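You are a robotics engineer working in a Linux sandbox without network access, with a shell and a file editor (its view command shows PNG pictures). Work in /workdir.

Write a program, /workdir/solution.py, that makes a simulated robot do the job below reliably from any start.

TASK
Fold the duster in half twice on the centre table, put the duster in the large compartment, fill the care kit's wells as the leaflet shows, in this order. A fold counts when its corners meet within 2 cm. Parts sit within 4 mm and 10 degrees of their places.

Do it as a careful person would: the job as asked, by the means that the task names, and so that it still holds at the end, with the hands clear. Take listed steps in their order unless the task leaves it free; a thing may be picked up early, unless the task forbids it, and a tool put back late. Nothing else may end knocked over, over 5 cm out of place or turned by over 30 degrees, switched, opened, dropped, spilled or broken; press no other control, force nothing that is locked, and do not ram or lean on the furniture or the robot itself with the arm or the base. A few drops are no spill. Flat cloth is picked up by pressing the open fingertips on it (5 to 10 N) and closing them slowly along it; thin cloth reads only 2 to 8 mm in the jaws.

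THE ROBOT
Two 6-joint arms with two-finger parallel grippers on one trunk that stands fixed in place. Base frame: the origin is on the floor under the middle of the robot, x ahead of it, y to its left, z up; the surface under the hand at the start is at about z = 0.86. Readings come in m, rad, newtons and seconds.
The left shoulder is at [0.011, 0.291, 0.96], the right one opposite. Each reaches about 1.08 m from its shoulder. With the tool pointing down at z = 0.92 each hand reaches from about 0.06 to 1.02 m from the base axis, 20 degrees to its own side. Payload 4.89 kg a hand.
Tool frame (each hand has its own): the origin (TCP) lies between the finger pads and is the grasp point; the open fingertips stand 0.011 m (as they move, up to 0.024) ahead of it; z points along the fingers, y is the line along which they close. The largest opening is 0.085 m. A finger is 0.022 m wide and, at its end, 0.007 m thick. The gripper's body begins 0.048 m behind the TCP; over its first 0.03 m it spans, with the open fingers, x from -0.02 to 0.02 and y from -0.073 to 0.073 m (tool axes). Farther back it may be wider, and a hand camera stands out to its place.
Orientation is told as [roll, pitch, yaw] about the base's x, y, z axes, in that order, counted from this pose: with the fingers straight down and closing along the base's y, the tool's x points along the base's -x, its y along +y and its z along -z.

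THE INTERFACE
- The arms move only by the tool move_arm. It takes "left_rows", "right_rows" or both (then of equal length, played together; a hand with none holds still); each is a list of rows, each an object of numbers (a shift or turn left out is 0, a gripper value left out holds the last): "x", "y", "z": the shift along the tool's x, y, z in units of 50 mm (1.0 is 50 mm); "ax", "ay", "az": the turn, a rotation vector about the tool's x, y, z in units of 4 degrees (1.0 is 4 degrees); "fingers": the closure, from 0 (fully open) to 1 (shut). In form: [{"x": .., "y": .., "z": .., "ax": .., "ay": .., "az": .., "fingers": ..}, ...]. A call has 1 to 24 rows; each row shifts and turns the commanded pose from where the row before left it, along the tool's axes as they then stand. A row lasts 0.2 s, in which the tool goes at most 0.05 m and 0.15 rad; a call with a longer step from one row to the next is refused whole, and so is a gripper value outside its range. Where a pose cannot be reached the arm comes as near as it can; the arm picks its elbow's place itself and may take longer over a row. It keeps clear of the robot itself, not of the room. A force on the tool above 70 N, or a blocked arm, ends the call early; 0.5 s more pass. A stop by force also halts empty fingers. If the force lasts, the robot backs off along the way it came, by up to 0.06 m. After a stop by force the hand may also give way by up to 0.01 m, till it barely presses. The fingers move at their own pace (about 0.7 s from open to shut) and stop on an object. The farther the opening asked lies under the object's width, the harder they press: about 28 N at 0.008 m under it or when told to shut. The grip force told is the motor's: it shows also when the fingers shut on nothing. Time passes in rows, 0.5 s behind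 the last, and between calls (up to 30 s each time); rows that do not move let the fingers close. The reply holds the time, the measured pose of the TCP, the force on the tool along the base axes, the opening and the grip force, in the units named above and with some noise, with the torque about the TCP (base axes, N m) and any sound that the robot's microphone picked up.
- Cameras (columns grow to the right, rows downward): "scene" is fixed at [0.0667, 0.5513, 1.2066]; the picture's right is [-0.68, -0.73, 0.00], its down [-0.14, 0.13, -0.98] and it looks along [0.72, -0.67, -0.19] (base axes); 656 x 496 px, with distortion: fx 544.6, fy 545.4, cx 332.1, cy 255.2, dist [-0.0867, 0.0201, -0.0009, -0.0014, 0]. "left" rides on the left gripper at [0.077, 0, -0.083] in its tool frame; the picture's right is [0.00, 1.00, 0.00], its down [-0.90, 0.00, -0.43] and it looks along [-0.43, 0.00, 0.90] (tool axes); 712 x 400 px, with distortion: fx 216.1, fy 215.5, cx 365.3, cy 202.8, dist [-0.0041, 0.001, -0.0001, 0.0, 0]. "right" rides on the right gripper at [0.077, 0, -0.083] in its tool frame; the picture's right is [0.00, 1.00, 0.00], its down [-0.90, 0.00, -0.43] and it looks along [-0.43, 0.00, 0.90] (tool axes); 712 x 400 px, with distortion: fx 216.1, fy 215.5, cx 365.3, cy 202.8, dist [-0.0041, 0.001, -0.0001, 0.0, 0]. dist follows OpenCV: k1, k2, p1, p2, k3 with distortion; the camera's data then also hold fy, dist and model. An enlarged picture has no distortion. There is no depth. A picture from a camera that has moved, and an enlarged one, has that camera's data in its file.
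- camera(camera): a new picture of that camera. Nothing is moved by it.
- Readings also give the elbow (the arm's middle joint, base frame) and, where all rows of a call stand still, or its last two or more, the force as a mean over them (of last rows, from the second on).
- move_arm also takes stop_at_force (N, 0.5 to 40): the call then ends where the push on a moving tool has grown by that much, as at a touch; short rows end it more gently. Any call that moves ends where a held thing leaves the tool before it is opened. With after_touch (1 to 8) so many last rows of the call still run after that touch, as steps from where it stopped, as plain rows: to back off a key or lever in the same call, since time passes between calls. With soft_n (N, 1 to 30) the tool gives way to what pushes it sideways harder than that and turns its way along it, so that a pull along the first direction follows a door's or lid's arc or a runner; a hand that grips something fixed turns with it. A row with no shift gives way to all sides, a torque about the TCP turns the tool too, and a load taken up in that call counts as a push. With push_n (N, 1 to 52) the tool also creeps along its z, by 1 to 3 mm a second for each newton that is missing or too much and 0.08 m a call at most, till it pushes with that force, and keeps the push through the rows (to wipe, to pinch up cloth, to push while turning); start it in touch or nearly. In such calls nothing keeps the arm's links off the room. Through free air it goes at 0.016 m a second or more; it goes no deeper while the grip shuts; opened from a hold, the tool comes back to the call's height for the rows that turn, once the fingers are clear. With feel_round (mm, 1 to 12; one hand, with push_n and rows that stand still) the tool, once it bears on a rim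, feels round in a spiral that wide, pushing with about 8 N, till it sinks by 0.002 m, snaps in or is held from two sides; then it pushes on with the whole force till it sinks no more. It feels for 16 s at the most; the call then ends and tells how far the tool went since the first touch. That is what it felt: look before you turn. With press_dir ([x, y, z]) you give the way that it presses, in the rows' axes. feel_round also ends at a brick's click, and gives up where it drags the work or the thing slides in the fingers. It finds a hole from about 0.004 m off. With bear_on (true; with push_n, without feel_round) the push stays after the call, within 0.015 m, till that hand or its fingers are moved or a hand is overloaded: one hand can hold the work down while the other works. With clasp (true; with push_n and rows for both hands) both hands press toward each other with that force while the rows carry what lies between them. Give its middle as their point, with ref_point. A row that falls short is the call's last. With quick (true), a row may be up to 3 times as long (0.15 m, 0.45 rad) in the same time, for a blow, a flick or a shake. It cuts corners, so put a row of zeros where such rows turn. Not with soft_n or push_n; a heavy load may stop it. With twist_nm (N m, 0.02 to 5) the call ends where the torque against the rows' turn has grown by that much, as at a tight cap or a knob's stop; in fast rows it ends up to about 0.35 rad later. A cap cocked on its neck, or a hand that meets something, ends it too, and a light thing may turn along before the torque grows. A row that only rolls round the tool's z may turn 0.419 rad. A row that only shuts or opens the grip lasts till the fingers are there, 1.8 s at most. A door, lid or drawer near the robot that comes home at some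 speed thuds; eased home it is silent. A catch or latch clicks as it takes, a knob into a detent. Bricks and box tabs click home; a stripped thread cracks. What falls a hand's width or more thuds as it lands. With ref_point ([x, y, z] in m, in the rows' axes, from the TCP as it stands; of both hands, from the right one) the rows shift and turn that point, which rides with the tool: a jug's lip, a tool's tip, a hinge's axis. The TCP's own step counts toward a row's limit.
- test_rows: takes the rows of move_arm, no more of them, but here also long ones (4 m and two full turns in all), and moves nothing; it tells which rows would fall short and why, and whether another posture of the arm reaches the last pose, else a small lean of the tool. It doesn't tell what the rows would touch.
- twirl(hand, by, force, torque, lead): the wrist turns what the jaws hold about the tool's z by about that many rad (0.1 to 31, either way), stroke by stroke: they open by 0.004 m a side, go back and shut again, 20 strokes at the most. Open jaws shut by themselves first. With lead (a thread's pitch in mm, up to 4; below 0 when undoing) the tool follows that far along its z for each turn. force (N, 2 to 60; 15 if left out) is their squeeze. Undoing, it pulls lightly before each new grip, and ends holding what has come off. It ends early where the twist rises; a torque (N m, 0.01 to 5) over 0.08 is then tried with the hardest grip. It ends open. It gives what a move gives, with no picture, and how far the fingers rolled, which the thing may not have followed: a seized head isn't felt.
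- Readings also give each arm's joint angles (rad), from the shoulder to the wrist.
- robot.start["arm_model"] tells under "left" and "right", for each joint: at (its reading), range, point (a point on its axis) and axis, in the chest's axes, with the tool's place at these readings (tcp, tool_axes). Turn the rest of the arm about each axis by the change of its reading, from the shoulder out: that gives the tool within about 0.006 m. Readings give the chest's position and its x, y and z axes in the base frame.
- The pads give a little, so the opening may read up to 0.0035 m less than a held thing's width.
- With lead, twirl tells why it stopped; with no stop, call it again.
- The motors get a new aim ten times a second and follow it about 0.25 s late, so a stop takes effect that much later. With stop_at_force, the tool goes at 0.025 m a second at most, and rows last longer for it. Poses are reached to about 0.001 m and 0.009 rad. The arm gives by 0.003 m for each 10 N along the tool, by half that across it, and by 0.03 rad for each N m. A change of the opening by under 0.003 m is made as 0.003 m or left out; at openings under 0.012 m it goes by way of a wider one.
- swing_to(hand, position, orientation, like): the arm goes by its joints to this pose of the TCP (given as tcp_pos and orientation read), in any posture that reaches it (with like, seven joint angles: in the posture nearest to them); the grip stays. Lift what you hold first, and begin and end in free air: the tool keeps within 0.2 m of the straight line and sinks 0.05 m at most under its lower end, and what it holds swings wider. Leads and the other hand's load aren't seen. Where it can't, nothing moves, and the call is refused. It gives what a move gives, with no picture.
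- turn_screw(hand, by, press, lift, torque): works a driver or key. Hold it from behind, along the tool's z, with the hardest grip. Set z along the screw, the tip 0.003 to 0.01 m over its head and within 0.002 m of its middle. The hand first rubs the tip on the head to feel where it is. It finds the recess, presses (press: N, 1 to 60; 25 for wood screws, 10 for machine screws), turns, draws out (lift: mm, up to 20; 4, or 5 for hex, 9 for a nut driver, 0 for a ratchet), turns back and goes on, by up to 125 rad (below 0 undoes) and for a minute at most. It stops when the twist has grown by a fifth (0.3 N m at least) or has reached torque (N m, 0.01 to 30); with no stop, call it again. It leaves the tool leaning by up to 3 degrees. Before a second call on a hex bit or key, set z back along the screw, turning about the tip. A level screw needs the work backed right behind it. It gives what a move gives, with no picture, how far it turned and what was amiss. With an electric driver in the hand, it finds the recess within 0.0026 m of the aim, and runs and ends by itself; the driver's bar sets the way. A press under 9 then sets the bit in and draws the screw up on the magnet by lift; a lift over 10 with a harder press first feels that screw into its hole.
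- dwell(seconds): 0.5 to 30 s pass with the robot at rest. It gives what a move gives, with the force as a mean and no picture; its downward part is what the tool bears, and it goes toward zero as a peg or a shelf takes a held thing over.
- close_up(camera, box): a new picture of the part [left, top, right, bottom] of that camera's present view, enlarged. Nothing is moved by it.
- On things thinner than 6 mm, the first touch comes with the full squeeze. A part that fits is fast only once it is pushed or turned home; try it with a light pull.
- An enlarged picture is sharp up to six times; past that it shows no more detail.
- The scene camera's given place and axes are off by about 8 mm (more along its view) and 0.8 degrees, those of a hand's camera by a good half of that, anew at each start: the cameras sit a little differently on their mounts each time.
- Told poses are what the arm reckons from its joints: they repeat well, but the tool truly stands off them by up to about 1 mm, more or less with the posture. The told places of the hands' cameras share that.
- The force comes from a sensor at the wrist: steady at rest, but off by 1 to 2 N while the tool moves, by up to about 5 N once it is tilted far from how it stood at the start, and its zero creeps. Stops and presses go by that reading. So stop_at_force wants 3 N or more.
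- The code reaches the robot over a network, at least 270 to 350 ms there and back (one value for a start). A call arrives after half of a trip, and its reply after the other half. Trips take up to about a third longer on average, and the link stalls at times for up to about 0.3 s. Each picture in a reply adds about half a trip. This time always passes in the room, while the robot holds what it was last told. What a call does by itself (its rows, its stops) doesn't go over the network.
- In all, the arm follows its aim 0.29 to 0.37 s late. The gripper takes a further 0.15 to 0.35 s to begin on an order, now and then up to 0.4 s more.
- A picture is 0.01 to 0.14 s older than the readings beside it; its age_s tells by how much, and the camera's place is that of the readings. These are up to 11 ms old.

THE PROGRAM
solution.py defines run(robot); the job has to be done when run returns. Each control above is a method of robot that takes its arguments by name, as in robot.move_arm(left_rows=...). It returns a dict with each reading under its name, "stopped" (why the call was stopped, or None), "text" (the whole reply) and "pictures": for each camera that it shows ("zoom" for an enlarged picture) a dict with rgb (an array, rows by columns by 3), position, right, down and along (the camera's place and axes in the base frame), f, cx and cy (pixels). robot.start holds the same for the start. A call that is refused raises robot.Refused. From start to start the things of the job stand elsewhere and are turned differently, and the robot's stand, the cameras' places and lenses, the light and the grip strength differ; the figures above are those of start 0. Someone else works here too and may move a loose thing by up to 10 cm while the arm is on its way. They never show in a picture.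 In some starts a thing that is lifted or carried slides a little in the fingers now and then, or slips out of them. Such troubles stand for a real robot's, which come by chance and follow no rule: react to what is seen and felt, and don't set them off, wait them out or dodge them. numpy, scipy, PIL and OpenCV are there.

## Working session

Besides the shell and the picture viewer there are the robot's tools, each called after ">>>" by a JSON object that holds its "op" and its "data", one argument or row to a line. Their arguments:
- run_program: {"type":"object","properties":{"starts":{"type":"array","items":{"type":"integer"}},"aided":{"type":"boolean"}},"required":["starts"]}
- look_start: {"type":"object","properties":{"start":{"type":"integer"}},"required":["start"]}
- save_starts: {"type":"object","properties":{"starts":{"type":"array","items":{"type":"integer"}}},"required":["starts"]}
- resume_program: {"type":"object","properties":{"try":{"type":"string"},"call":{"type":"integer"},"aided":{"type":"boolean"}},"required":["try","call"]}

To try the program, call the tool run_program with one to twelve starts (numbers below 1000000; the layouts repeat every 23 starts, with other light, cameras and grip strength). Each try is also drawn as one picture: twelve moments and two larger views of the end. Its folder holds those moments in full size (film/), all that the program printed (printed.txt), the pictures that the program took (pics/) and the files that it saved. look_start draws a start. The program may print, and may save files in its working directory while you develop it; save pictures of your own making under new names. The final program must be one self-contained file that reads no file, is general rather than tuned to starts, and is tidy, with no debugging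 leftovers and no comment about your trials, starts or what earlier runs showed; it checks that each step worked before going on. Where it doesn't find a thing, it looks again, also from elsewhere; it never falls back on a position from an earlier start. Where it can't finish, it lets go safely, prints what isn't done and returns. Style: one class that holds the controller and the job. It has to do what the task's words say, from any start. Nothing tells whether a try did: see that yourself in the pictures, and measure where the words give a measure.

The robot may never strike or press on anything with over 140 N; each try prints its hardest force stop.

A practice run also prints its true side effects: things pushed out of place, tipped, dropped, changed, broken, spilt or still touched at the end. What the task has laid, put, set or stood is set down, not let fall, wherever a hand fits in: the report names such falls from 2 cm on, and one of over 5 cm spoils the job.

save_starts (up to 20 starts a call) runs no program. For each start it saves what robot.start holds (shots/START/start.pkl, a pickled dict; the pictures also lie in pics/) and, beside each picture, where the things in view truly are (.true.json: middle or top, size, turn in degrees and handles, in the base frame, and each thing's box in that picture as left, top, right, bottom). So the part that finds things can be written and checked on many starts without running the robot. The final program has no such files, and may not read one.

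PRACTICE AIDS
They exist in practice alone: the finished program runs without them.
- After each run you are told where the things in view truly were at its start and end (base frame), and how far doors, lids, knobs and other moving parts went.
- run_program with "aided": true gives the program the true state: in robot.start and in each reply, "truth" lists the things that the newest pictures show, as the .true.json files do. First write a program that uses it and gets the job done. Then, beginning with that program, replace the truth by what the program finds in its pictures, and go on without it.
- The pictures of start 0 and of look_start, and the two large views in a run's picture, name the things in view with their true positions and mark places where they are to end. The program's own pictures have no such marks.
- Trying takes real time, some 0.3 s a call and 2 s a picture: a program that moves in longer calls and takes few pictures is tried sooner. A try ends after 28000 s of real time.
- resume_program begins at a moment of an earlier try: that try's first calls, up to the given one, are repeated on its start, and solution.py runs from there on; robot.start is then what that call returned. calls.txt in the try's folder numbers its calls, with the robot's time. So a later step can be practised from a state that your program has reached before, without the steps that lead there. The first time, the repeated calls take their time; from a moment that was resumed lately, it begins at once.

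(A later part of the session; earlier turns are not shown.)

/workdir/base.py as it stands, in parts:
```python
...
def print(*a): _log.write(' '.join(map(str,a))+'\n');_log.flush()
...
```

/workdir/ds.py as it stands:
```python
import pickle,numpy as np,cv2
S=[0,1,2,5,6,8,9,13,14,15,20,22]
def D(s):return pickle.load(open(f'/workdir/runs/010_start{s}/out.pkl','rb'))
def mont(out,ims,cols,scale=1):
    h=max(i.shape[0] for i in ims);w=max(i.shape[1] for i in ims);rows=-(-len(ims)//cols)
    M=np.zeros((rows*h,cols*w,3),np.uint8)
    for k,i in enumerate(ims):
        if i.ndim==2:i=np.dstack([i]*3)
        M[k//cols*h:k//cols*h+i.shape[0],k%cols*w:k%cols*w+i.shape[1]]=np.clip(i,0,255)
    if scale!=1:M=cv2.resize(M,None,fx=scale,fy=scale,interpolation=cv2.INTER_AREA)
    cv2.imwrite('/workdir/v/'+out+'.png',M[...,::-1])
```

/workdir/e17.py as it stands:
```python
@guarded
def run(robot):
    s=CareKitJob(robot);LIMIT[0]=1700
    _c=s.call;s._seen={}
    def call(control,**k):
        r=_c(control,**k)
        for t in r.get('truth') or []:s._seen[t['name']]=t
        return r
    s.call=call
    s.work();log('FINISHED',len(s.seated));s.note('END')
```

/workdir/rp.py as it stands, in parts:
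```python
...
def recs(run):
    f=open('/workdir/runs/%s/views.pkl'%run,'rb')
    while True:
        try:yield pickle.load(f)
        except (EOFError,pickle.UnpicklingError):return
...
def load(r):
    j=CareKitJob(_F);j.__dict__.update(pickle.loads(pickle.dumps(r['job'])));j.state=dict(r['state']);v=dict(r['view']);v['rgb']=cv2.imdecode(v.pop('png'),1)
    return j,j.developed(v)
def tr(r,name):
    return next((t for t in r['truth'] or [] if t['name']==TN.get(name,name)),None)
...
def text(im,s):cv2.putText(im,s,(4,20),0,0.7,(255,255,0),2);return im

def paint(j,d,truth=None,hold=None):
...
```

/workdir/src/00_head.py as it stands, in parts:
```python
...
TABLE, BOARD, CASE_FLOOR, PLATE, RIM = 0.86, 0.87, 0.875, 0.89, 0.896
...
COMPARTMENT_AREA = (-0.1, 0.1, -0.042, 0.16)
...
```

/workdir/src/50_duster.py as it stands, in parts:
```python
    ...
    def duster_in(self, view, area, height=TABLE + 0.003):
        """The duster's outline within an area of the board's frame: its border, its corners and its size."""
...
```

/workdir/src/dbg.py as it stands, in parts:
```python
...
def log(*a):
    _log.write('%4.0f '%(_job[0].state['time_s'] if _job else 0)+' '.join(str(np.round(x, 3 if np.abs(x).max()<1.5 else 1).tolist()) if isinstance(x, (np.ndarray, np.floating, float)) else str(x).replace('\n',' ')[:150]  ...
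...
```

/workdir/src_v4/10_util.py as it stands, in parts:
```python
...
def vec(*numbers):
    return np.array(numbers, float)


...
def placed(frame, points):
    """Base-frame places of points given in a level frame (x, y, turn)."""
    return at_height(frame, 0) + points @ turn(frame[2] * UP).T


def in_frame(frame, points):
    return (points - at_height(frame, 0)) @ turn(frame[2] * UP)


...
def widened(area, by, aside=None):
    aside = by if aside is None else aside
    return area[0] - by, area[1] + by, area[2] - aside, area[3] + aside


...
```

```bash
cd /workdir; cat > sq.py <<'E'
# sq.py RUNPREFIX: compact sequence of cloth steps
import sys,glob,re
for d in sorted(glob.glob('runs/%s*'%sys.argv[1])):
    o=[]
    for l in open(d+'/log.txt'):
        w=l.split()
        if len(w)<2:continue
        if w[1]=='SEEN':o.append('%s:%s/%d'%(w[0],w[2],float(w[3])*100) if sys.argv[2:] else '%d'%(float(w[3])*100))
        elif w[1]=='SPREAD':o.append({'tips':'t','edge':'e'}[w[2]].upper() if w[3]=='True' else w[2][0])
        elif w[1] in('SLIDE',):o.append('s'+w[2])
        elif w[1] in('CLAMP','FETCH','FOLDED','STOWED','FINISHED'):o.append({'CLAMP':'c','FETCH':'FETCH','FOLDED':'F','STOWED':'STOWED@'+w[0],'FINISHED':'FIN@'+w[0]}[w[1]])
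        elif w[1]=='TROUBLE':o.append('!'+'_'.join(w[3:6]))
        elif w[1]=='STOP':o.append('STOP')
        elif w[1]=='REGRIP':o.append('regrip')
    print(d[-2:],' '.join(o))
E
python3 sq.py 027
```

```text
46 20 t STOP !duster_slipped,_or 22 t !duster_slipped,_or 30 t 67 e 90 s0 81 e 88 s0 86 e 87 s0 85 e 87 s0 85 e 87 s0 85 s0 82 e 87 s0 86 c F 52 s1 52 c F 27 s2 26 c STOWED@910 61 FETCH 27 t 71 s0 71 t 52 E 100 s0 100 c F 52 s1 52 c F 26 s2 26 c STOWED@1309 56 FETCH 33 t !duster_slipped,_or 34 e 51 t 79 s0 80 c F 51 s1 51 c F 27 s2 27 c STOWED@1698
47 20 t 90 s0 95 s0 91 e 100 s0 98 E 100 s0 98 c 101 s0 93 s0 74 t 62 e 100 s0 86 e 101 s0 75 e 96 E 92 s0 89 t 62 E 97 s0 94 t 85 t 79 e 82 e 84 e 83 e 91 e 83 e 91 e 83 e 79 e 83 e 78 e 83 e 78 e 90 e
48 19 t 59 E 90 s0 88 c F 52 s1 52 c F 27 s2 26 c STOWED@432 FIN@884
50 18 t 43 e 47 e 85 s0 68 e 89 s0 73 e 88 s0 82 E 100 s0 100 c F 52 s1 52 c F 27 s2 27 c STOWED@747 !way_to_move FIN@1313
55 20 t 61 E 101 s0 99 c F 52 s1 51 c F 27 s2 26 c STOWED@541 STOP !arm_was_stopped: STOP STOP !arm_was_stopped: FIN@1185
56 21 t 57 E 101 s0 99 c F 52 s1 52 c F 26 s2 26 c STOWED@458 FIN@886
57 23 t 41 e 87 s0 91 e 96 s0 96 c F 51 s1 52 c F 27 s2 26 c STOWED@517 STOP FIN@933
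59 STOP !arm_was_stopped: 22 t 72 e 82 s0 88 c F 52 s1 52 c F 27 s2 26 c STOWED@691 56 FETCH 56 FETCH 28 t 50 E 90 s0 89 s0 85 s0 81 s0 77 e 89 s0 87 s0 84 s0 78 s0 74 s0 69 s0 63 e 89 s0 88 s0 84 s0 80 s0 76 s0 71 s0 66 s0 60 e 89 s0 87 s0 83 s0 79 s0 75 s0 73 s0 67 s0 62 E 90 s0 88 s0 86 s0 82 s0 78 s0
60 20 t 67 e 74 s0 97 c F 51 s1 51 c F 26 s2 26 c STOWED@462 FIN@970
65 21 t 53 E 97 s0 96 c F 52 s1 51 c F 26 s2 26 c STOWED@508 FIN@1038
66 22 t 57 E 90 s0 89 c F 52 s1 52 c F 27 s2 27 c STOWED@860 regrip regrip
68 19 t 38 e 93 s0 81 s0 67 E 98 s0 97 c F 51 s1 51 c F 26 s2 26 c STOWED@554 FIN@980
```

```bash
cd /workdir && cat > lg.py <<'E'
# lg.py RUN from to [skip-regex]: log excerpt
import sys,re
a,b=float(sys.argv[2]),float(sys.argv[3]);skip=sys.argv[4] if len(sys.argv)>4 else 'xxxx'
for l in open('runs/%s/log.txt'%sys.argv[1]):
    w=l.split()
    if w and w[0].isdigit() and a<=int(w[0])<=b and not re.match(skip,w[1]):print(re.sub(r"\{'deep.*",'',l.strip().replace(', ',','))[:190])
E
python3 lg.py 027_start46 770 925; python3 lg.py 027_start46 1275 1320;  python3 lg.py 027_start59 640 720
```

```text
773 out 0.95 (4,58,1) (16,347,8) (281,338,45) (279,48,41) | tips (280,59,27) (281,317,28) w [1.6,2.0] 23/22
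776 apex 0.58 (4,58,1) (16,347,8) (162,338,137) (162,48,135) | tips (163,59,120) (162,317,120) w [1.6,2.0] 23/22
776 trailing 4.3 -9.5 [-0.7,17.0] true-seen [[[5,1,1]],[[-1,-5,8]]]
782 down 0.51 (3,58,1) (16,347,8) (26,354,26) (8,65,24) | tips (19,74,13) (36,331,13) w [1.6,2.0] 22/22
787 free 0.52 (3,58,1) (16,348,6) (19,357,6) (-1,64,2) | tips (-1,76,82) (16,332,82) w [13.7,14.0] 0/0
787 FOLDED 
793 SEEN 1 0.52 0.52 (3,58,1) (16,348,6) (19,357,6) (-1,64,2) | tips (-97,-364,285) (184,237,366) w [84.8,85.1] 0/0
793 sizes [152.0,305.0]
793 side 1 6.8 -156.6 true-seen [[[5,3,1],[1,9,2]],[[0,-10,6],[3,-1,6]]]
793 side 1 3.7 -3.7 true-seen [[[0,-10,6],[3,-1,6]],[]]
793 SLIDE 1 1.6 [41.9,-86.8]
814 SEEN 1 0.52 0.53 (278,51,1) (-13,46,4) (-21,49,3) (273,47,2) | tips (-97,-364,285) (185,238,366) w [84.8,85.1] 0/0
814 sizes [153.0,304.0]
814 side 1 3.9 -2.9 true-seen [[[8,0,4],[0,3,3]],[]]
814 CLAMP 0.084 (-1,1) [0.93,0.93]
823 under 0.53 (278,51,1) (-11,47,14) (-19,50,17) (273,47,2) | tips (17,61,22) (17,180,22) w [56.0,56.3] 0/0
825 clamped 0.52 (277,51,1) (-14,47,11) (-21,50,18) (272,47,2) | tips (-4,60,5) (-3,181,3) w [3.2,2.9] 22/23
840 out 0.48 (12,50,10) (278,46,42) (278,49,50) (15,44,8) | tips (279,59,30) (279,179,30) w [2.9,2.3] 19/23
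842 apex 0.3 (12,50,10) (161,46,130) (162,49,138) (15,44,7) | tips (163,59,118) (163,180,118) w [2.9,2.3] 19/22
842 trailing 5.7 -0.425 [7.4,10.1] true-seen [[[5,4,10],[8,-2,7]],[]]
848 down 0.27 (9,51,10) (23,48,21) (17,52,28) (12,45,4) | tips (33,60,13) (34,181,14) w [2.9,2.3] 20/23
853 free 0.27 (8,51,6) (16,47,9) (10,49,9) (12,44,2) | tips (13,59,81) (17,186,84) w [13.7,13.7] 0/0
853 FOLDED 
858 SEEN 2 0.27 0.27 (8,51,6) (16,47,9) (10,49,9) (12,44,2) | tips (-96,-364,284) (186,238,366) w [84.8,84.8] 0/0
858 sizes [152.3,159.8]
858 side 2 2.9 -4.5 true-seen [[[0,6,6],[8,2,9],[2,4,9],[4,-1,2]],[]]
858 SLIDE 2 0.015 [-32.4,1.5]
872 SEEN 2 0.26 0.26 (-22,50,1) (-15,46,8) (-21,48,9) (-18,44,-1) | tips (-96,-364,284) (185,236,366) w [84.8,84.8] 0/0
872 sizes [151.0,158.0]
872 side 2 3.6 -4.6 true-seen [[[-2,6,1],[5,2,8],[-1,4,9],[2,0,-1]],[]]
880 spot 0.601 [0.778,-0.22,0.0]
880 CLAMP 0.17 (-1,1) [0.93,0.93]
889 under 0.26 (-16,53,22) (-11,48,21) (-16,50,24) (-15,46,17) | tips (18,60,21) (17,179,22) w [56.0,56.0] 0/0
891 clamped 0.26 (-22,52,19) (-17,47,16) (-22,50,22) (-18,45,15) | tips (-2,58,7) (-3,181,5) w [5.6,4.3] 17/23
891 STOW [-1.0,0.009,0.0] 0.6
899 hang 0.06 (291,-227,222) (292,-232,216) (293,-229,223) (290,-234,218) | tips (291,-222,199) (290,-102,204) w [4.3,4.0] 14/22
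904 down 0.23 (177,-228,50) (179,-232,45) (179,-230,52) (177,-234,47) | tips (184,-222,29) (183,-101,32) w [5.2,4.0] 16/22
904 leans [0.3,0.319]
910 STOWED 0.27 (155,-230,24) (163,-233,25) (160,-232,27) (155,-236,20) | tips (181,-223,103) (181,-94,105) w [14.4,14.0] 0/0
918 stowed sizes [177.0,206.9] 0.335
1278 spot 0.599 [0.778,-0.22,0.0]
1278 CLAMP 0.17 (-1,1) [0.93,0.93]
1288 under 0.25 (-22,53,17) (-20,53,18) (-19,50,12) (-19,49,14) | tips (16,60,20) (17,181,21) w [56.0,56.3] 0/0
1290 clamped 0.26 (-24,53,19) (-22,53,20) (-19,50,13) (-21,49,15) | tips (-4,58,4) (-4,183,5) w [5.6,4.3] 16/22
1290 STOW [-1.0,0.008,0.0] 0.6
1298 hang 0.06 (290,-228,223) (291,-228,221) (288,-231,216) (289,-232,219) | tips (290,-224,199) (292,-99,204) w [4.3,4.0] 14/23
1303 down 0.23 (175,-228,51) (176,-228,50) (175,-231,44) (175,-232,47) | tips (182,-224,28) (184,-100,34) w [4.3,4.0] 13/22
1303 leans [0.3,0.518]
1309 STOWED 0.26 (154,-230,25) (158,-228,28) (154,-232,19) (154,-232,23) | tips (179,-224,102) (177,-88,106) w [14.4,14.0] 0/0
1317 stowed sizes [194.2,233.4] 0.381
649 SEEN 2 0.26 0.26 (-21,51,-6) (-16,46,-10) (-24,48,6) (-20,48,-5) | tips (-141,-366,284) (154,218,366) w [85.3,85.3] 0/0
649 sizes [152.2,155.2]
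649 side 2 4.1 -5.7 true-seen [[[3,6,-6],[8,1,-10],[0,3,6],[4,3,-5]],[]]
658 spot 0.576 [0.828,-0.222,0.0]
658 CLAMP 0.252 (-1,1) [0.93,0.93]
668 under 0.26 (-20,52,16) (-18,46,12) (-21,49,21) (-19,48,19) | tips (15,61,20) (17,181,22) w [56.4,56.4] 0/0
670 clamped 0.26 (-24,53,19) (-20,47,16) (-26,50,23) (-24,49,21) | tips (-5,60,6) (-4,182,6) w [4.4,4.4] 26/26
670 STOW [-1.0,0.011,0.0] 0.6
679 hang 0.06 (291,-229,222) (290,-235,218) (292,-232,225) (291,-233,222) | tips (293,-223,199) (294,-100,205) w [4.4,4.1] 25/25
686 down 0.22 (182,-233,50) (181,-238,45) (183,-237,52) (182,-237,48) | tips (186,-223,29) (186,-101,30) w [4.4,4.1] 25/26
686 leans [0.283,0.6]
691 STOWED 0.25 (156,-232,18) (156,-237,16) (159,-235,26) (157,-235,19) | tips (188,-232,105) (173,-101,102) w [14.3,13.9] 0/0
700 stowed sizes [152.0,174.4] 0.273
709 SEEN 0 0.57 0.25 (156,-232,18) (156,-237,16) (159,-235,26) (157,-235,19) | tips (-142,-365,286) (130,43,351) w [84.7,85.3] 0/0
713 FETCH left [0.162,-0.09,0.021]
```

```bash
cd /workdir && cat > t12.py <<'E'
from rp import *
ims=[]
for run in sorted(glob.glob('runs/027_*')):
    for r in recs(run[5:]):
        if 'lies_stowed' in r['by']:
            j,v=load(r);middle = placed(j.case, vec(0, (COMPARTMENT_AREA[2] + COMPARTMENT_AREA[3]) / 2, CASE_FLOOR));x, y, _ = in_frame(j.bench, middle)
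            d=j.duster_in(v, widened((x, x, y, y), 0.15), CASE_FLOOR + 0.008)
            ims.append(text(paint(j,d,tr(r,'duster')['own_corners']),run[-2:]))
            c=d['colours'];print(run[-2:],np.round(np.median(c[130:170,130:170],(0,1)),2),np.round(np.median(c[130:170,56:66],(0,1)),2),np.round(np.median(c[232:242,130:170],(0,1)),2))
mont('a',ims,5,1.)
E
python3 t12.py
```

```text
46 [1.46 1.06 0.55] [0.99 0.75 0.6 ] [0.77 0.56 0.43]
46 [1.38 0.99 0.51] [0.97 0.73 0.57] [0.73 0.53 0.4 ]
48 [1.32 0.91 0.46] [0.69 0.49 0.35] [0.48 0.34 0.24]
50 [1.34 0.92 0.46] [0.89 0.65 0.48] [0.41 0.29 0.22]
55 [1.36 0.93 0.47] [0.87 0.64 0.48] [0.73 0.52 0.38]
56 [1.24 0.88 0.44] [0.74 0.54 0.4 ] [0.6  0.42 0.3 ]
57 [1.49 1.05 0.53] [0.73 0.51 0.36] [0.53 0.37 0.26]
59 [1.38 0.97 0.5 ] [0.78 0.55 0.39] [0.45 0.32 0.24]
60 [1.1  0.68 0.32] [0.75 0.54 0.38] [0.29 0.19 0.13]
65 [1.2  0.69 0.31] [0.81 0.58 0.42] [0.37 0.26 0.21]
66 [1.36 0.99 0.51] [0.95 0.71 0.56] [0.57 0.38 0.25]
68 [1.31 0.87 0.43] [0.86 0.64 0.5 ] [0.62 0.44 0.33]
```

View /workdir/v/a.png

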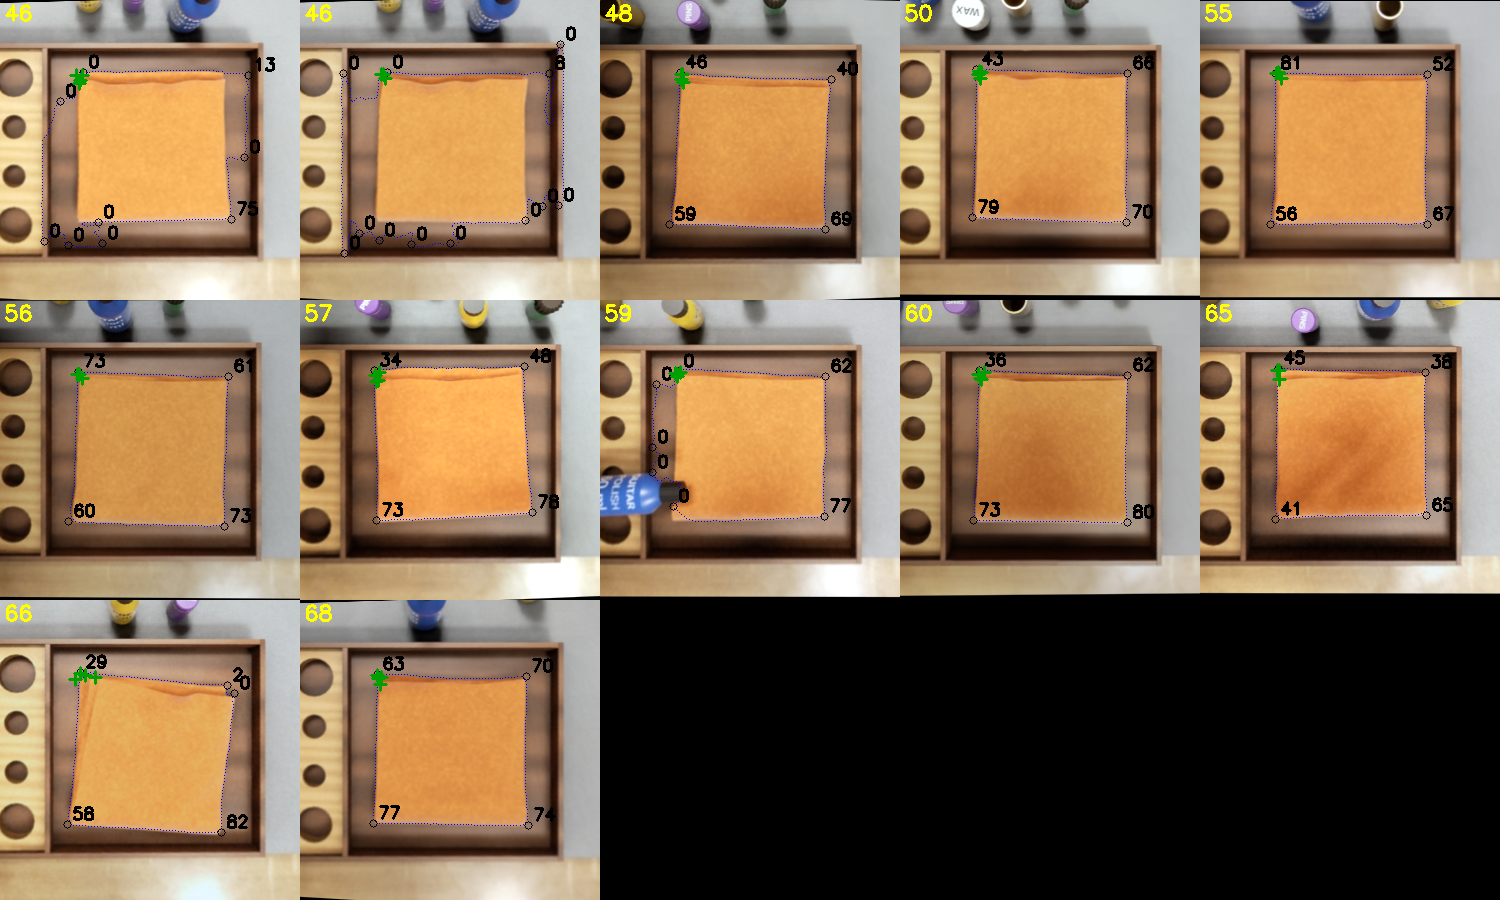

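```bash
cd /workdir && cat > sv.py <<'E'
# sv.py RUN first last [cols scale]: see_duster views with outline -> v/a.png
from rp import *
ims=[];a,b=float(sys.argv[2]),float(sys.argv[3])
L=[l.split() for l in open('runs/%s/log.txt'%sys.argv[1])]
for r in recs(sys.argv[1]):
    if 'see_duster' in r['by'] and a<=r['t']<=b:
        j,v=load(r);near,far,right,left=j.zone;d=j.duster_in(v,(near-.05,far-.07,right-.04,left-.04))
        if d is None:continue
        nx=next((w for w in L if len(w)>2 and w[1] in('SPREAD','SLIDE','CLAMP','FETCH') and int(w[0])>=r['t']-1),['','',''])
        im=paint(j,d,tr(r,'duster')['own_corners']);cv2.line(im,(0,50),(20,50),(255,255,255),2)
        ims.append(text(im,'%d %s %s'%(r['t'],nx[1][:3],nx[2])))
mont('a',ims,int(sys.argv[4]) if sys.argv[4:] else 6,float(sys.argv[5]) if sys.argv[5:] else .6)
E
python3 sv.py 027_start47 0 1250
```

```text
(no output)
```

View /workdir/v/a.png

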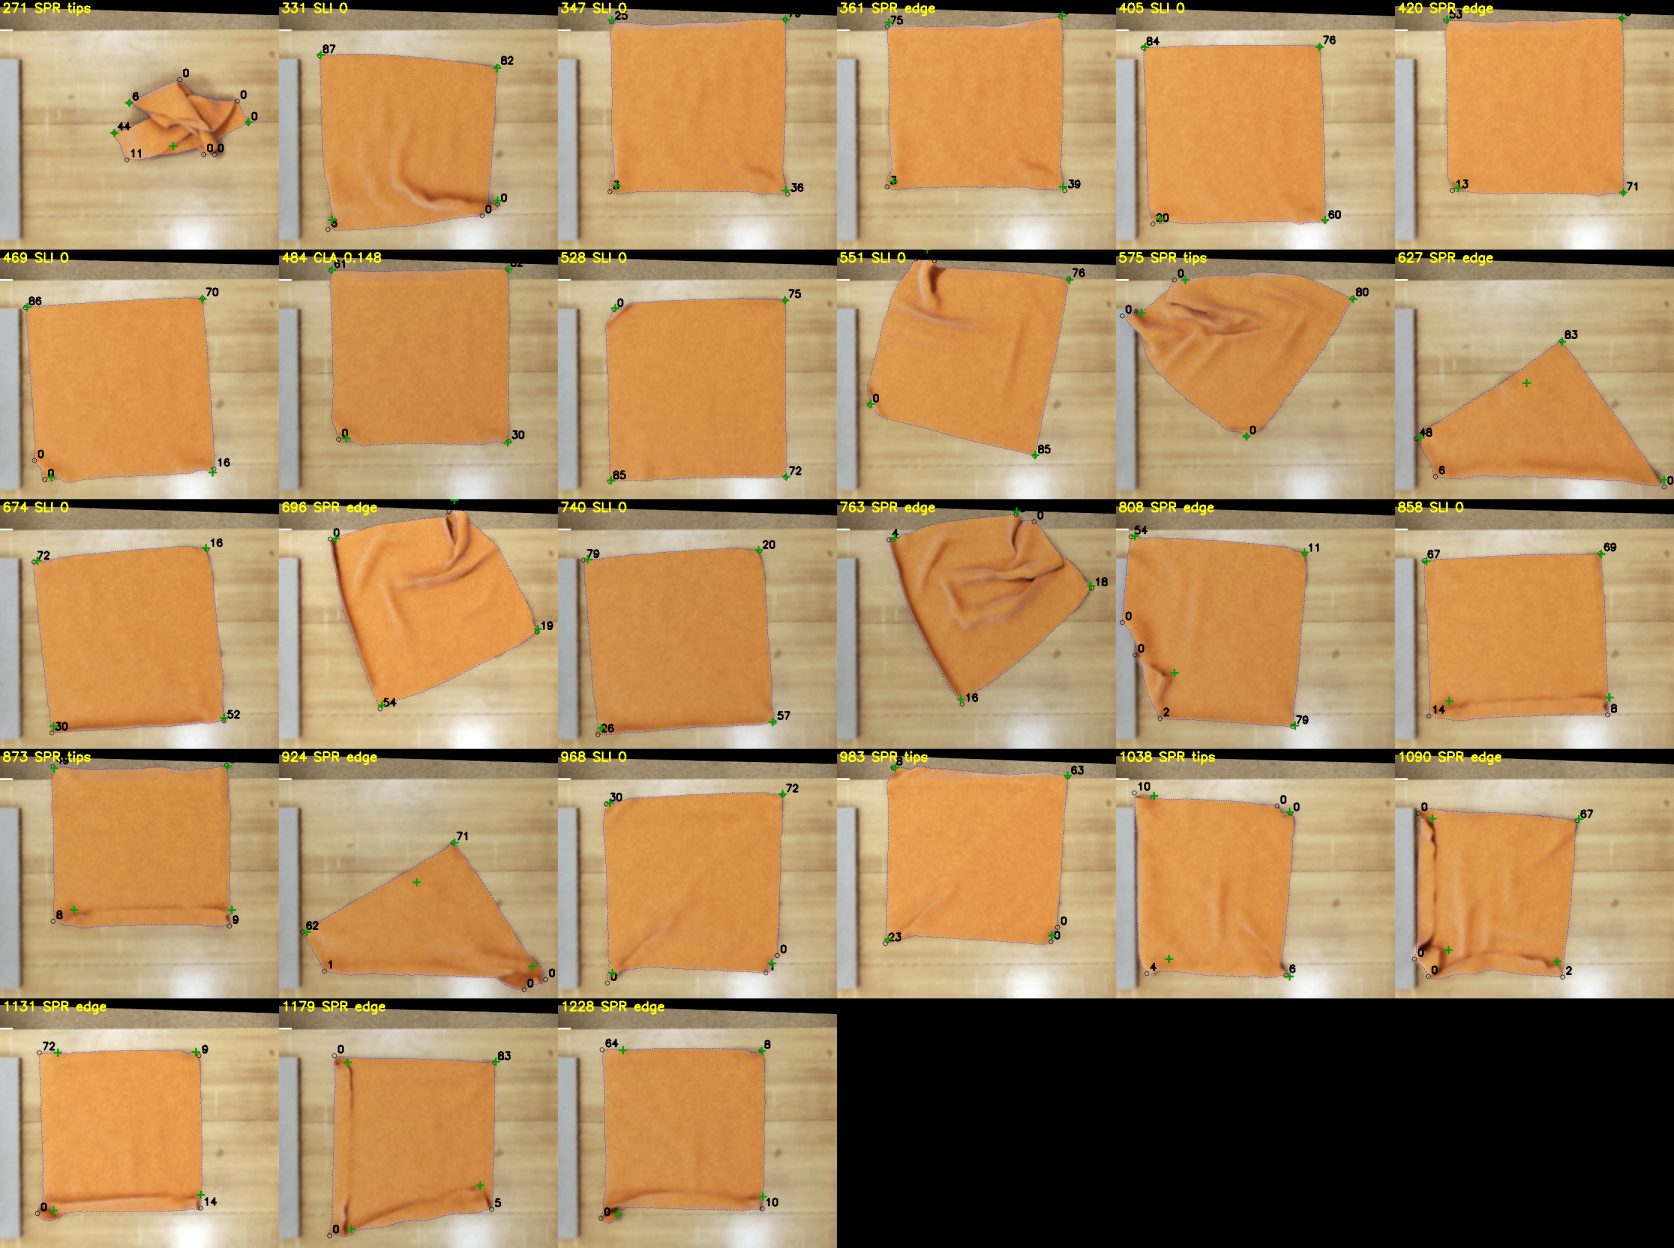

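```bash
cd /workdir && python3 lg.py 027_start47 330 362 'SEEN';python3 lg.py 027_start47 484 530; python3 sv.py 027_start46 0 760 && cp v/a.png v/b.png && python3 sv.py 027_start59 800 1080 && python3 -c "
import cv2,numpy as np
cv2.imwrite('v/a.png',np.vstack([cv2.imread('v/b.png'),cv2.imread('v/a.png')]))"
```

```text
332 side 0 5.1 -0.413 true-seen [[[4,-2,1]],[[4,-1,10]]]
332 SLIDE 0 0.071 [-70.9,19.1]
348 side 0 6.2 1.9 true-seen [[[-5,2,-20]],[[1,0,6]]]
348 SLIDE 0 -0.023 [-7.4,-3.7]
361 SPREAD edge False 0.184 1.474 (1,-1) c2:17 c3:15 span 251 0.0
484 SEEN 0 0.98 0.97 (-17,48,-9) (-18,342,6) (271,341,11) (264,71,15) | tips (-197,-416,287) (151,263,360) w [85.2,84.8] 0/0
484 side 0 4.3 -3.5 true-seen [[[-2,2,-9]],[[2,0,6]]]
484 CLAMP 0.148 (1,-1) [0.93,0.93]
494 under 0.97 (-15,50,16) (-12,340,19) (271,341,11) (264,71,15) | tips (16,60,23) (17,327,21) w [55.9,55.9] 0/0
497 clamped 0.96 (-19,51,14) (-20,339,15) (268,343,10) (262,69,15) | tips (-4,60,4) (-4,328,3) w [2.0,2.7] 23/8
511 out 0.92 (277,42,46) (281,335,45) (16,337,1) (27,55,1) | tips (281,59,36) (282,323,26) w [2.0,2.0] 23/7
514 apex 0.57 (159,48,138) (162,337,138) (14,337,1) (27,55,1) | tips (163,59,122) (163,326,118) w [2.0,2.0] 22/7
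514 trailing 14.4 0.918 [24.5,8.3] true-seen [[[3,13,1]],[[6,0,1]]]
529 SEEN 0 1.01 1.0 (334,48,1) (328,340,1) (34,338,1) (47,55,1) | tips (-197,-416,287) (147,262,360) w [85.2,85.2] 0/0
529 side 0 4.3 -4.6 true-seen [[[3,-1,1]],[[-1,-1,1]]]
529 SLIDE 0 1.6 [-133.9,-75.7]Traceback (most recent call last):
  File "<string>", line 3, in <module>
    cv2.imwrite('v/a.png',np.vstack([cv2.imread('v/b.png'),cv2.imread('v/a.png')]))
                          ~~~~~~~~~^^^^^^^^^^^^^^^^^^^^^^^^^^^^^^^^^^^^^^^^^^^^^^^
    return _nx.concatenate(arrs, 0, dtype=dtype, casting=casting)
           ~~~~~~~~~~~~~~~^^^^^^^^^^^^^^^^^^^^^^^^^^^^^^^^^^^^^^^
ValueError: all the input array dimensions except for the concatenation axis must match exactly, but along dimension 1, the array at index 0 has size 1717 and the array at index 1 has size 1710
```

View /workdir/v/a.png

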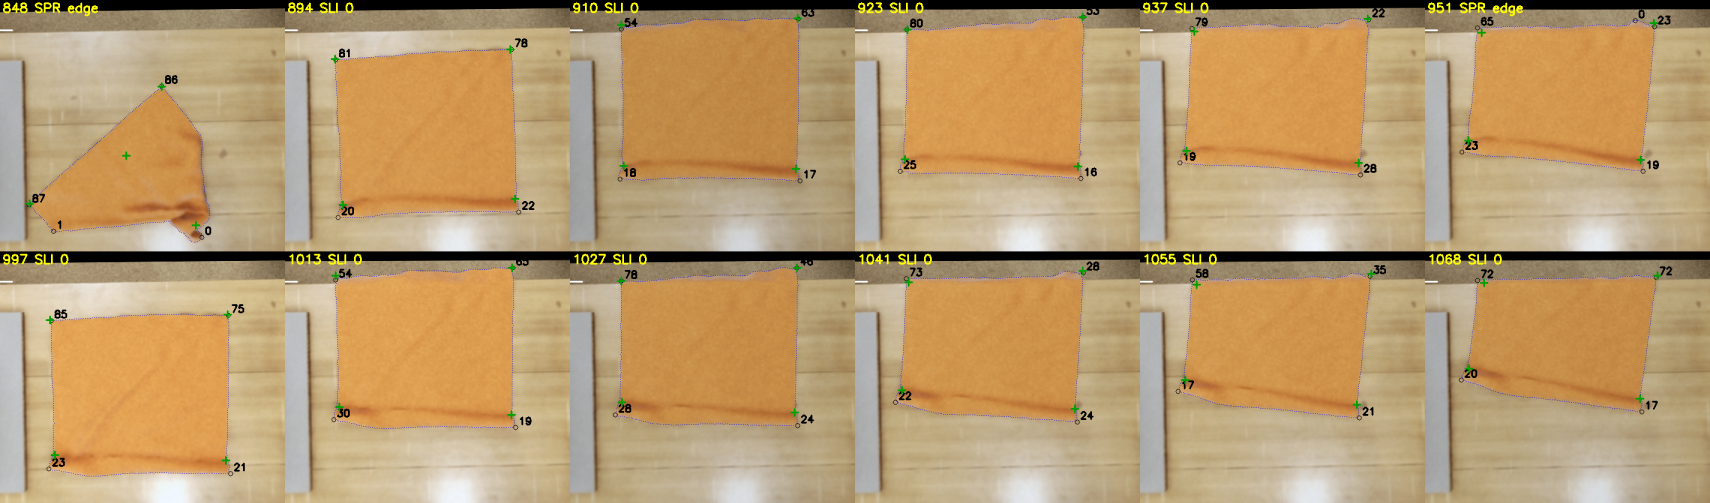

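```bash
cd /workdir && cat > t13.py <<'E'
import sys,glob,re,numpy as np
for d in sorted(glob.glob('runs/%s*'%sys.argv[1])):
    L=[l for l in open(d+'/log.txt')];o=[];prev=None
    C=lambda l:np.array(re.findall(r'\((-?\d+),(-?\d+),(-?\d+)\)',l)[:4],int)
    for i,l in enumerate(L):
        w=l.split()
        if len(w)<3:continue
        if w[1]=='SEEN':
            c=C(l)
            if prev is not None and prev[1][:,0].min()>3:
                k=np.argsort(c[:,0])[:2];k=k[np.argsort(c[k,1])];o.append('%s:'%w[0]+' '.join('%d,%d'%(c[j,0],c[j,2]) for j in k))
            prev=None;last=c
        if w[1]=='SLIDE' and w[2]=='0' and abs(float(w[3]))<.5:prev=(w,last)
        if w[1]=='clamped' and o and float(w[2])>.7:
            c=C(l);k=np.argsort(c[:,0])[:2];k=k[np.argsort(c[k,1])];o[-1]+=' C[%s]'%' '.join('%d,%d'%(c[j,0],c[j,2]) for j in k)
    print(d[-2:],' | '.join(o))
E
python3 t13.py 027; cp v/b.png v/a.png
```

```text
46 492:-14,-14 -20,13 | 550:-14,-15 -19,14 | 612:-14,-14 -18,14 | 674:-14,-13 -20,15 | 747:-14,-10 -17,15 C[-19,12 -19,14] | 1146:-23,-3 -14,2 C[-24,18 -16,11] | 1535:-20,2 -20,1 C[-21,17 -19,15]
47 348:-17,-20 -18,6 | 420:-18,-12 -20,6 | 484:-17,-9 -18,6 C[-19,14 -20,15] | 873:-18,-6 -21,-4 | 983:-19,1 -6,-15
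48 268:-15,-8 -11,5 C[-19,15 -13,10]
50 575:-22,-7 -18,0 C[-23,19 -16,22]
55 378:-16,-8 -17,2 C[-18,13 -16,12]
56 290:-17,-6 -17,0 C[-19,16 -18,12]
57 293:-11,-9 -24,0 | 349:-16,-12 -22,2 C[-21,18 -21,17]
59 520:-19,-3 -22,-1 C[-20,14 -22,18] | 910:-9,-13 -20,-3 | 1013:-10,-15 -23,-5 | 1143:-10,-14 -21,-1 | 1293:-11,-15 -21,-1 | 1438:-10,-16 -21,-2
60 295:-18,4 -20,-3 C[-18,14 -21,18]
65 339:-18,-8 -16,3 C[-21,18 -17,11]
66 684:-17,-10 -14,6 C[-20,15 -16,4]
68 386:-17,-8 -17,12 C[-20,16 -21,20]
```

View /workdir/v/a.png

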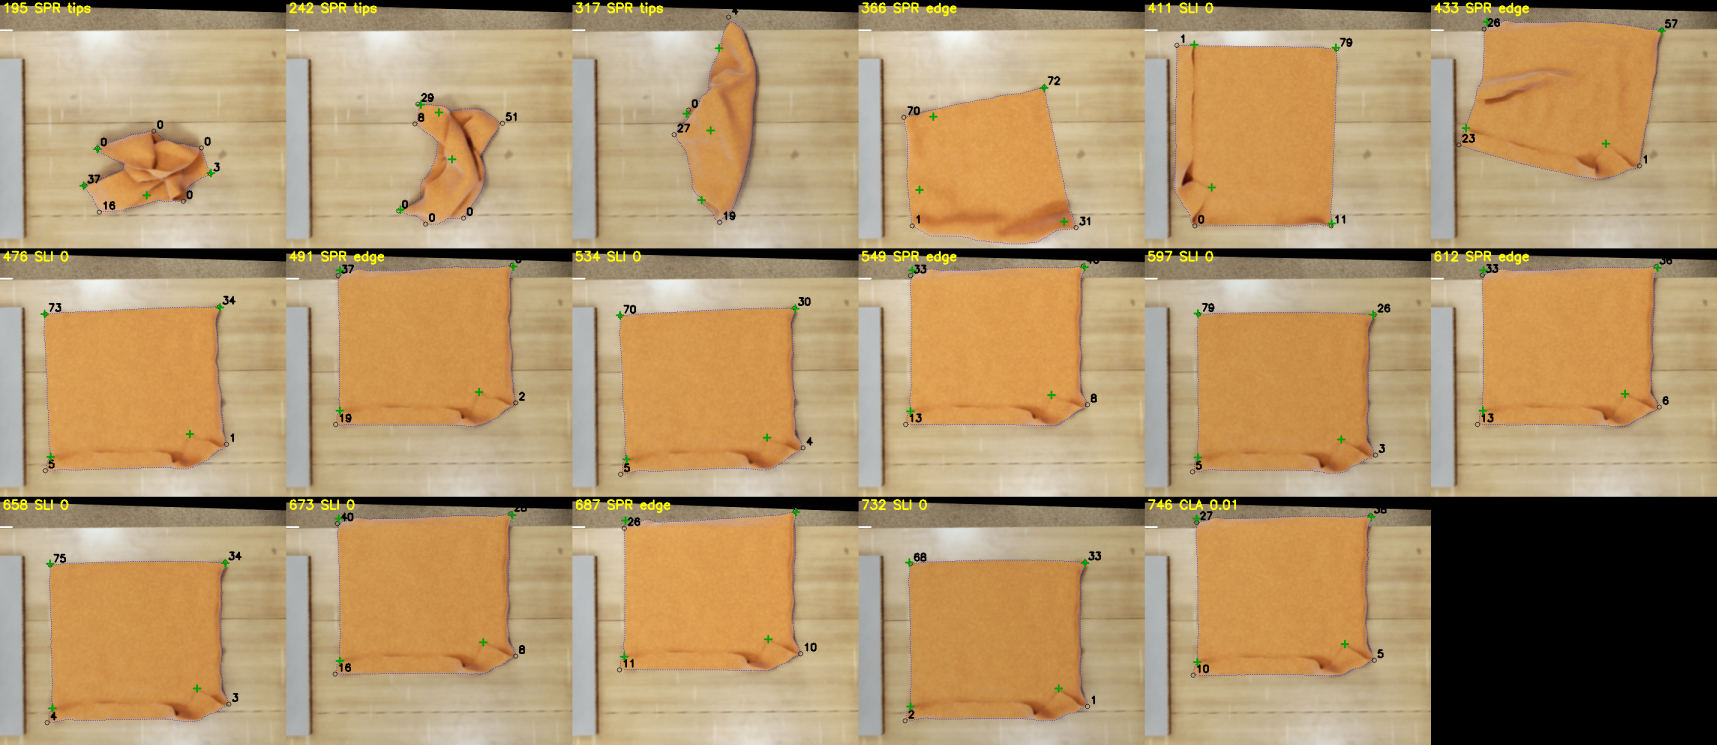

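```bash
cd /workdir && grep -h trailing runs/027_*/log.txt | cut -c6-110; python3 lg.py 027_start46 190 320 'SEEN|sizes'; echo; python3 lg.py 027_start59 60 420 'search|SEEN|sits' | cut -c1-150
```

```text
trailing 4.3 -9.5 [-0.7, 17.0] true-seen [[[5,1,1]],[[-1,-5,8]]]
trailing 5.7 -0.425 [7.4, 10.1] true-seen [[[5,4,10],[8,-2,7]],[]]
trailing 3.2 -2.0 [13.1, 4.0] true-seen [[[3,0,1]],[[0,0,1]]]
trailing 4.8 1.6 [9.9, 10.0] true-seen [[[6,0,4],[6,1,12]],[]]
trailing 4.9 -3.2 [11.9, 13.1] true-seen [[[4,0,1]],[[2,-2,6]]]
trailing 4.8 0.387 [12.9, 8.3] true-seen [[[3,-1,1],[5,3,4]],[]]
trailing 14.4 0.918 [24.5, 8.3] true-seen [[[3,13,1]],[[6,0,1]]]
trailing 1.6 -1.479 [19.1, -2.9] true-seen [[[-2,-1,1]],[[3,1,1]]]
trailing 4.0 1.9 [21.9, 1.8] true-seen [[[-3,2,2],[-3,5,10]],[]]
trailing 4.5 -0.651 [12.3, 9.2] true-seen [[[11,5,17]],[[5,0,10]]]
trailing 5.7 0.356 [18.2, 9.1] true-seen [[[3,0,1],[5,6,3]],[]]
trailing 3.3 -3.4 [15.4, 0.3] true-seen [[[0,3,1]],[[2,1,1]]]
trailing 3.4 -1.27 [12.5, 10.3] true-seen [[[1,2,2],[3,8,13]],[]]
trailing 2.8 -4.0 [13.9, 1.6] true-seen [[[1,0,1]],[[2,-1,1]]]
trailing 2.5 0.749 [16.1, 10.9] true-seen [[[-1,2,1],[-1,5,12]],[]]
trailing 5.2 -5.4 [12.7, 13.0] true-seen [[[5,10,13]],[[12,-4,15]]]
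trailing 4.1 0.409 [29.1, 14.3] true-seen [[[7,5,3],[3,1,1]],[]]
trailing 3.5 -1.377 [11.9, 12.7] true-seen [[[2,-2,1]],[[1,-1,1]]]
trailing 6.5 0.441 [14.9, 15.5] true-seen [[[0,6,4],[3,0,1]],[]]
trailing 4.2 3.8 [15.4, 11.6] true-seen [[[1,-2,1]],[[2,-2,1]]]
trailing 4.2 1.8 [28.9, 10.6] true-seen [[[-1,6,2],[1,1,1]],[]]
trailing 1.347 -3.8 [21.8, 1.4] true-seen [[[1,0,1]],[[4,1,5]]]
trailing 2.6 0.171 [19.2, 5.4] true-seen [[[-1,3,2],[0,7,11]],[]]
trailing 1.6 4.0 [14.7, -2.4] true-seen [[[0,-6,1]],[[2,1,1]]]
trailing 6.7 8.7 [10.8, 14.0] true-seen [[[3,-7,3],[-1,1,10]],[]]
trailing 3.6 0.689 [12.9, 12.1] true-seen [[[5,-1,9]],[[3,-1,5]]]
trailing 4.9 -0.515 [17.8, 8.7] true-seen [[[1,8,3],[0,0,1]],[]]
196 SPREAD tips False 0.035 0.206 (-1,1) c0:25 c1:45 span 126 0.0
209 STOP stopped in row 6 (left hand): the held thing left the tool; the commanded pose is now the measured one [] [(0.8,-1.04),(0.694,1.61)]
213 pinched 0.2 (257,107,30) (282,203,1) (274,322,1) (190,129,16) | tips (267,134,23) (272,249,25) w [4.3,0.0] 19/17
215 TROUBLE the duster slipped,or the arms were stopped
242 SPREAD tips False 0.032 0.169 (-1,1) c2:19 c1:76 span 159 0.0
267 pinched 0.19 (312,172,32) (210,237,9) (140,206,1) (126,188,13) | tips (151,198,19) (284,255,20) w [2.3,5.6] 22/4
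290 TROUBLE the duster slipped,or the arms were stopped
318 SPREAD tips False 0.039 0.106 (-1,-1) c3:38 c1:37 span 229 0.0

107 inspected pick tin 0.951 0.893 err [0.9,-0.1,-0.8] tilt 0/1
114 approach fret oil False 0.069 lean 0.0 True 0.37 0.0 err [0.8,0.1,-0.0] tilt 0/0
146 lower [0.0,-0.47,1.401] [0.3,0.3,0.9]
154 approach polish False 1.247 lean 0.908 True 0.602 0.001 err [1.1,0.6,-0.0] tilt 90/90
177 STOP stopped in row 10 (right hand): the held thing left the tool; the commanded pose is now the measured one [] [(0.518,-0.8),(0.527,0.19)]
177 TROUBLE the arm was stopped: stopped in row 10 (right hand): the held thing left the tool; the commanded pose is now the measured one
186 spot 0.577 [0.828,-0.222,0.0]
316 inspected pin tube 0.442 0.571 err [0.6,-0.2,0.1] tilt 0/1
335 inspected pin tube 0.324 0.593 err [1.2,-0.0,-0.2] tilt 0/1
355 inspected polish 0.374 0.397 err [2.2,0.2,-3.8] tilt 78/83
375 inspected polish 0.331 0.378 err [8.8,6.7,-7.3] tilt 78/92
396 inspected polish 0.318 0.415 err [5.8,2.0,-5.4] tilt 78/91
405 SPREAD tips False 0.027 0.041 (-1,1) c3:30 c2:23 span 149 0.0
```

```bash
cd /workdir && python3 lg.py 027_start66 60 1700 'search|sits|SEEN|side|sizes|under|clamped|out|apex|down|SLIDE|CLAMP|pinched|FOLDED' | cut -c1-150
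```

```text
60 left mount 0.988 [2.5,-2.6,-1.1,-5.8,-10.9,8.2] [-9.6,-4.8,49.3]
169 inspected brush 0.45 0.467 err [1.0,3.7,-0.3] tilt 0/1
190 inspected brush 0.392 0.47 err [2.3,2.8,-0.4] tilt 0/1
213 inspected slide 0.494 0.545 err [2.1,2.6,4.0] tilt 0/2
232 inspected slide 0.438 0.41 err [7.3,-14.1,-5.3] tilt 0/24
251 inspected slide 0.354 0.513 err [1.2,4.9,3.2] tilt 0/1
270 inspected lube stick 0.43 0.504 err [-32.0,-181.9,7.8] tilt 90/81
276 approach polish False 0.173 lean 0.785 True 0.319 0.005 err [5.7,6.5,0.0] tilt 0/0
282 spot 0.653 [0.782,-0.222,-0.052]
431 inspected pick tin 0.517 0.664 err [1.5,1.5,3.5] tilt 0/7
450 inspected brush 0.41 0.472 err [0.8,4.2,-0.2] tilt 0/2
472 inspected slide 0.339 0.522 err [3.2,2.0,2.7] tilt 0/1
492 inspected slide 0.316 0.077 err [-118.9,-220.0,-24.7] tilt 0/93
511 inspected lube stick 0.363 0.483 err [-45.2,-169.4,21.4] tilt 90/26
517 approach polish False 0.172 lean 0.785 True 0.357 0.002 err [5.4,6.7,0.0] tilt 0/0
547 lower [0.061,0.018,0.075] [1.1,-0.2,0.5]
556 SPREAD tips False 0.033 0.192 (-1,1) c0:20 c2:50 span 146 0.0
621 SPREAD edge True 0.339 0.035 (-1,-1) c3:16 c2:21 span 249 0.0
716 trailing 1.6 4.0 [14.7,-2.4] true-seen [[[0,-6,1]],[[2,1,1]]]
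727 free 0.52 (14,42,6) (13,336,5) (-2,331,1) (18,34,1) | tips (18,55,80) (4,317,80) w [14.1,13.4] 0/0
785 trailing 6.7 8.7 [10.8,14.0] true-seen [[[3,-7,3],[-1,1,10]],[]]
797 free 0.27 (16,61,2) (11,86,9) (12,71,7) (10,68,6) | tips (18,80,81) (24,204,83) w [14.1,14.4] 0/0
828 spot 0.656 [0.784,-0.222,-0.052]
841 STOW [-0.999,0.054,0.0] 0.6
849 hang 0.08 (310,-234,219) (314,-211,226) (311,-224,224) (310,-228,226) | tips (310,-225,203) (310,-100,204) w [3.5,3.8] 28/29
855 leans [0.602,0.6]
860 STOWED 0.27 (180,-238,21) (178,-218,24) (175,-228,22) (173,-233,21) | tips (190,-230,104) (189,-100,102) w [13.4,14.1] 0/0
870 stowed sizes [153.2,155.9] 0.262
873 spot 0.628 [0.782,-0.222,-0.052]
1018 inspected pin tube 0.481 0.595 err [0.4,3.8,2.8] tilt 0/2
1037 inspected pin tube 0.332 0.745 err [0.7,3.5,3.2] tilt 0/2
1056 inspected pick tin 0.512 0.66 err [1.8,2.6,3.1] tilt 0/3
1075 inspected brush 0.395 0.478 err [11.6,1.0,2.4] tilt 0/21
1099 inspected brush 0.359 0.076 err [-43.8,-555.4,-25.9] tilt 0/91
1118 inspected lube stick 0.387 0.506 err [-81.1,-175.3,7.9] tilt 90/84
1124 approach fret oil True 0.059 lean 0.0 True 0.305 0.002 err [11.2,5.8,0.0] tilt 0/0
1146 sight 0.903 [0.9,3.9]
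1146 inhand fret oil err [12.2,0.5,0.4] tilt 1/0
1155 lower [-0.2,-0.1,14.2] [-0.4,-0.8,0.7]
1173 feel [1.0,0.1,14.1]
1174 REGRIP fret oil 0.014
1189 lower [0.219,0.478,0.202] [-0.2,0.0,0.5]
1196 moved? slide 0.138 1.0 err [-7.7,-3.1,0.0] tilt 0/0
1196 approach fret oil True 0.068 lean 0.0 False 0.356 0.004 err [12.8,0.5,0.0] tilt 0/0
1201 spot 0.7 [0.782,-0.222,-0.052]
1348 inspected pick tin 0.474 0.621 err [3.3,1.8,0.5] tilt 0/3
1368 inspected brush 0.456 0.479 err [1.0,2.0,-0.1] tilt 0/3
1388 inspected brush 0.39 0.485 err [2.5,0.9,-0.3] tilt 0/3
1395 approach fret oil True 0.069 lean 0.0 True 0.278 0.004 err [0.3,1.6,-0.0] tilt 0/0
1400 spot 0.7 [0.782,-0.222,-0.052]
1545 inspected pin tube 0.452 0.762 err [1.8,3.9,1.9] tilt 0/2
1564 inspected pin tube 0.348 0.768 err [0.6,3.6,3.3] tilt 0/2
1584 inspected pick tin 0.52 0.665 err [2.0,3.0,2.8] tilt 0/3
1602 inspected brush 0.457 0.479 err [0.9,3.6,-0.5] tilt 0/1
1623 inspected brush 0.425 0.483 err [3.9,11.6,2.1] tilt 0/18
1644 inspected lube stick 0.335 0.432 err [-78.4,-141.9,5.4] tilt 90/84
1649 approach fret oil True 0.069 lean 0.0 True 0.295 0.004 err [0.6,1.7,-0.0] tilt 0/0
1669 sight 0.112 [0.3,-4.3]
1669 inhand fret oil err [7.8,7.4,38.9] tilt 17/1
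1669 REGRIP fret oil inf
1689 spot 0.678 [0.788,-0.194,0.0]
```

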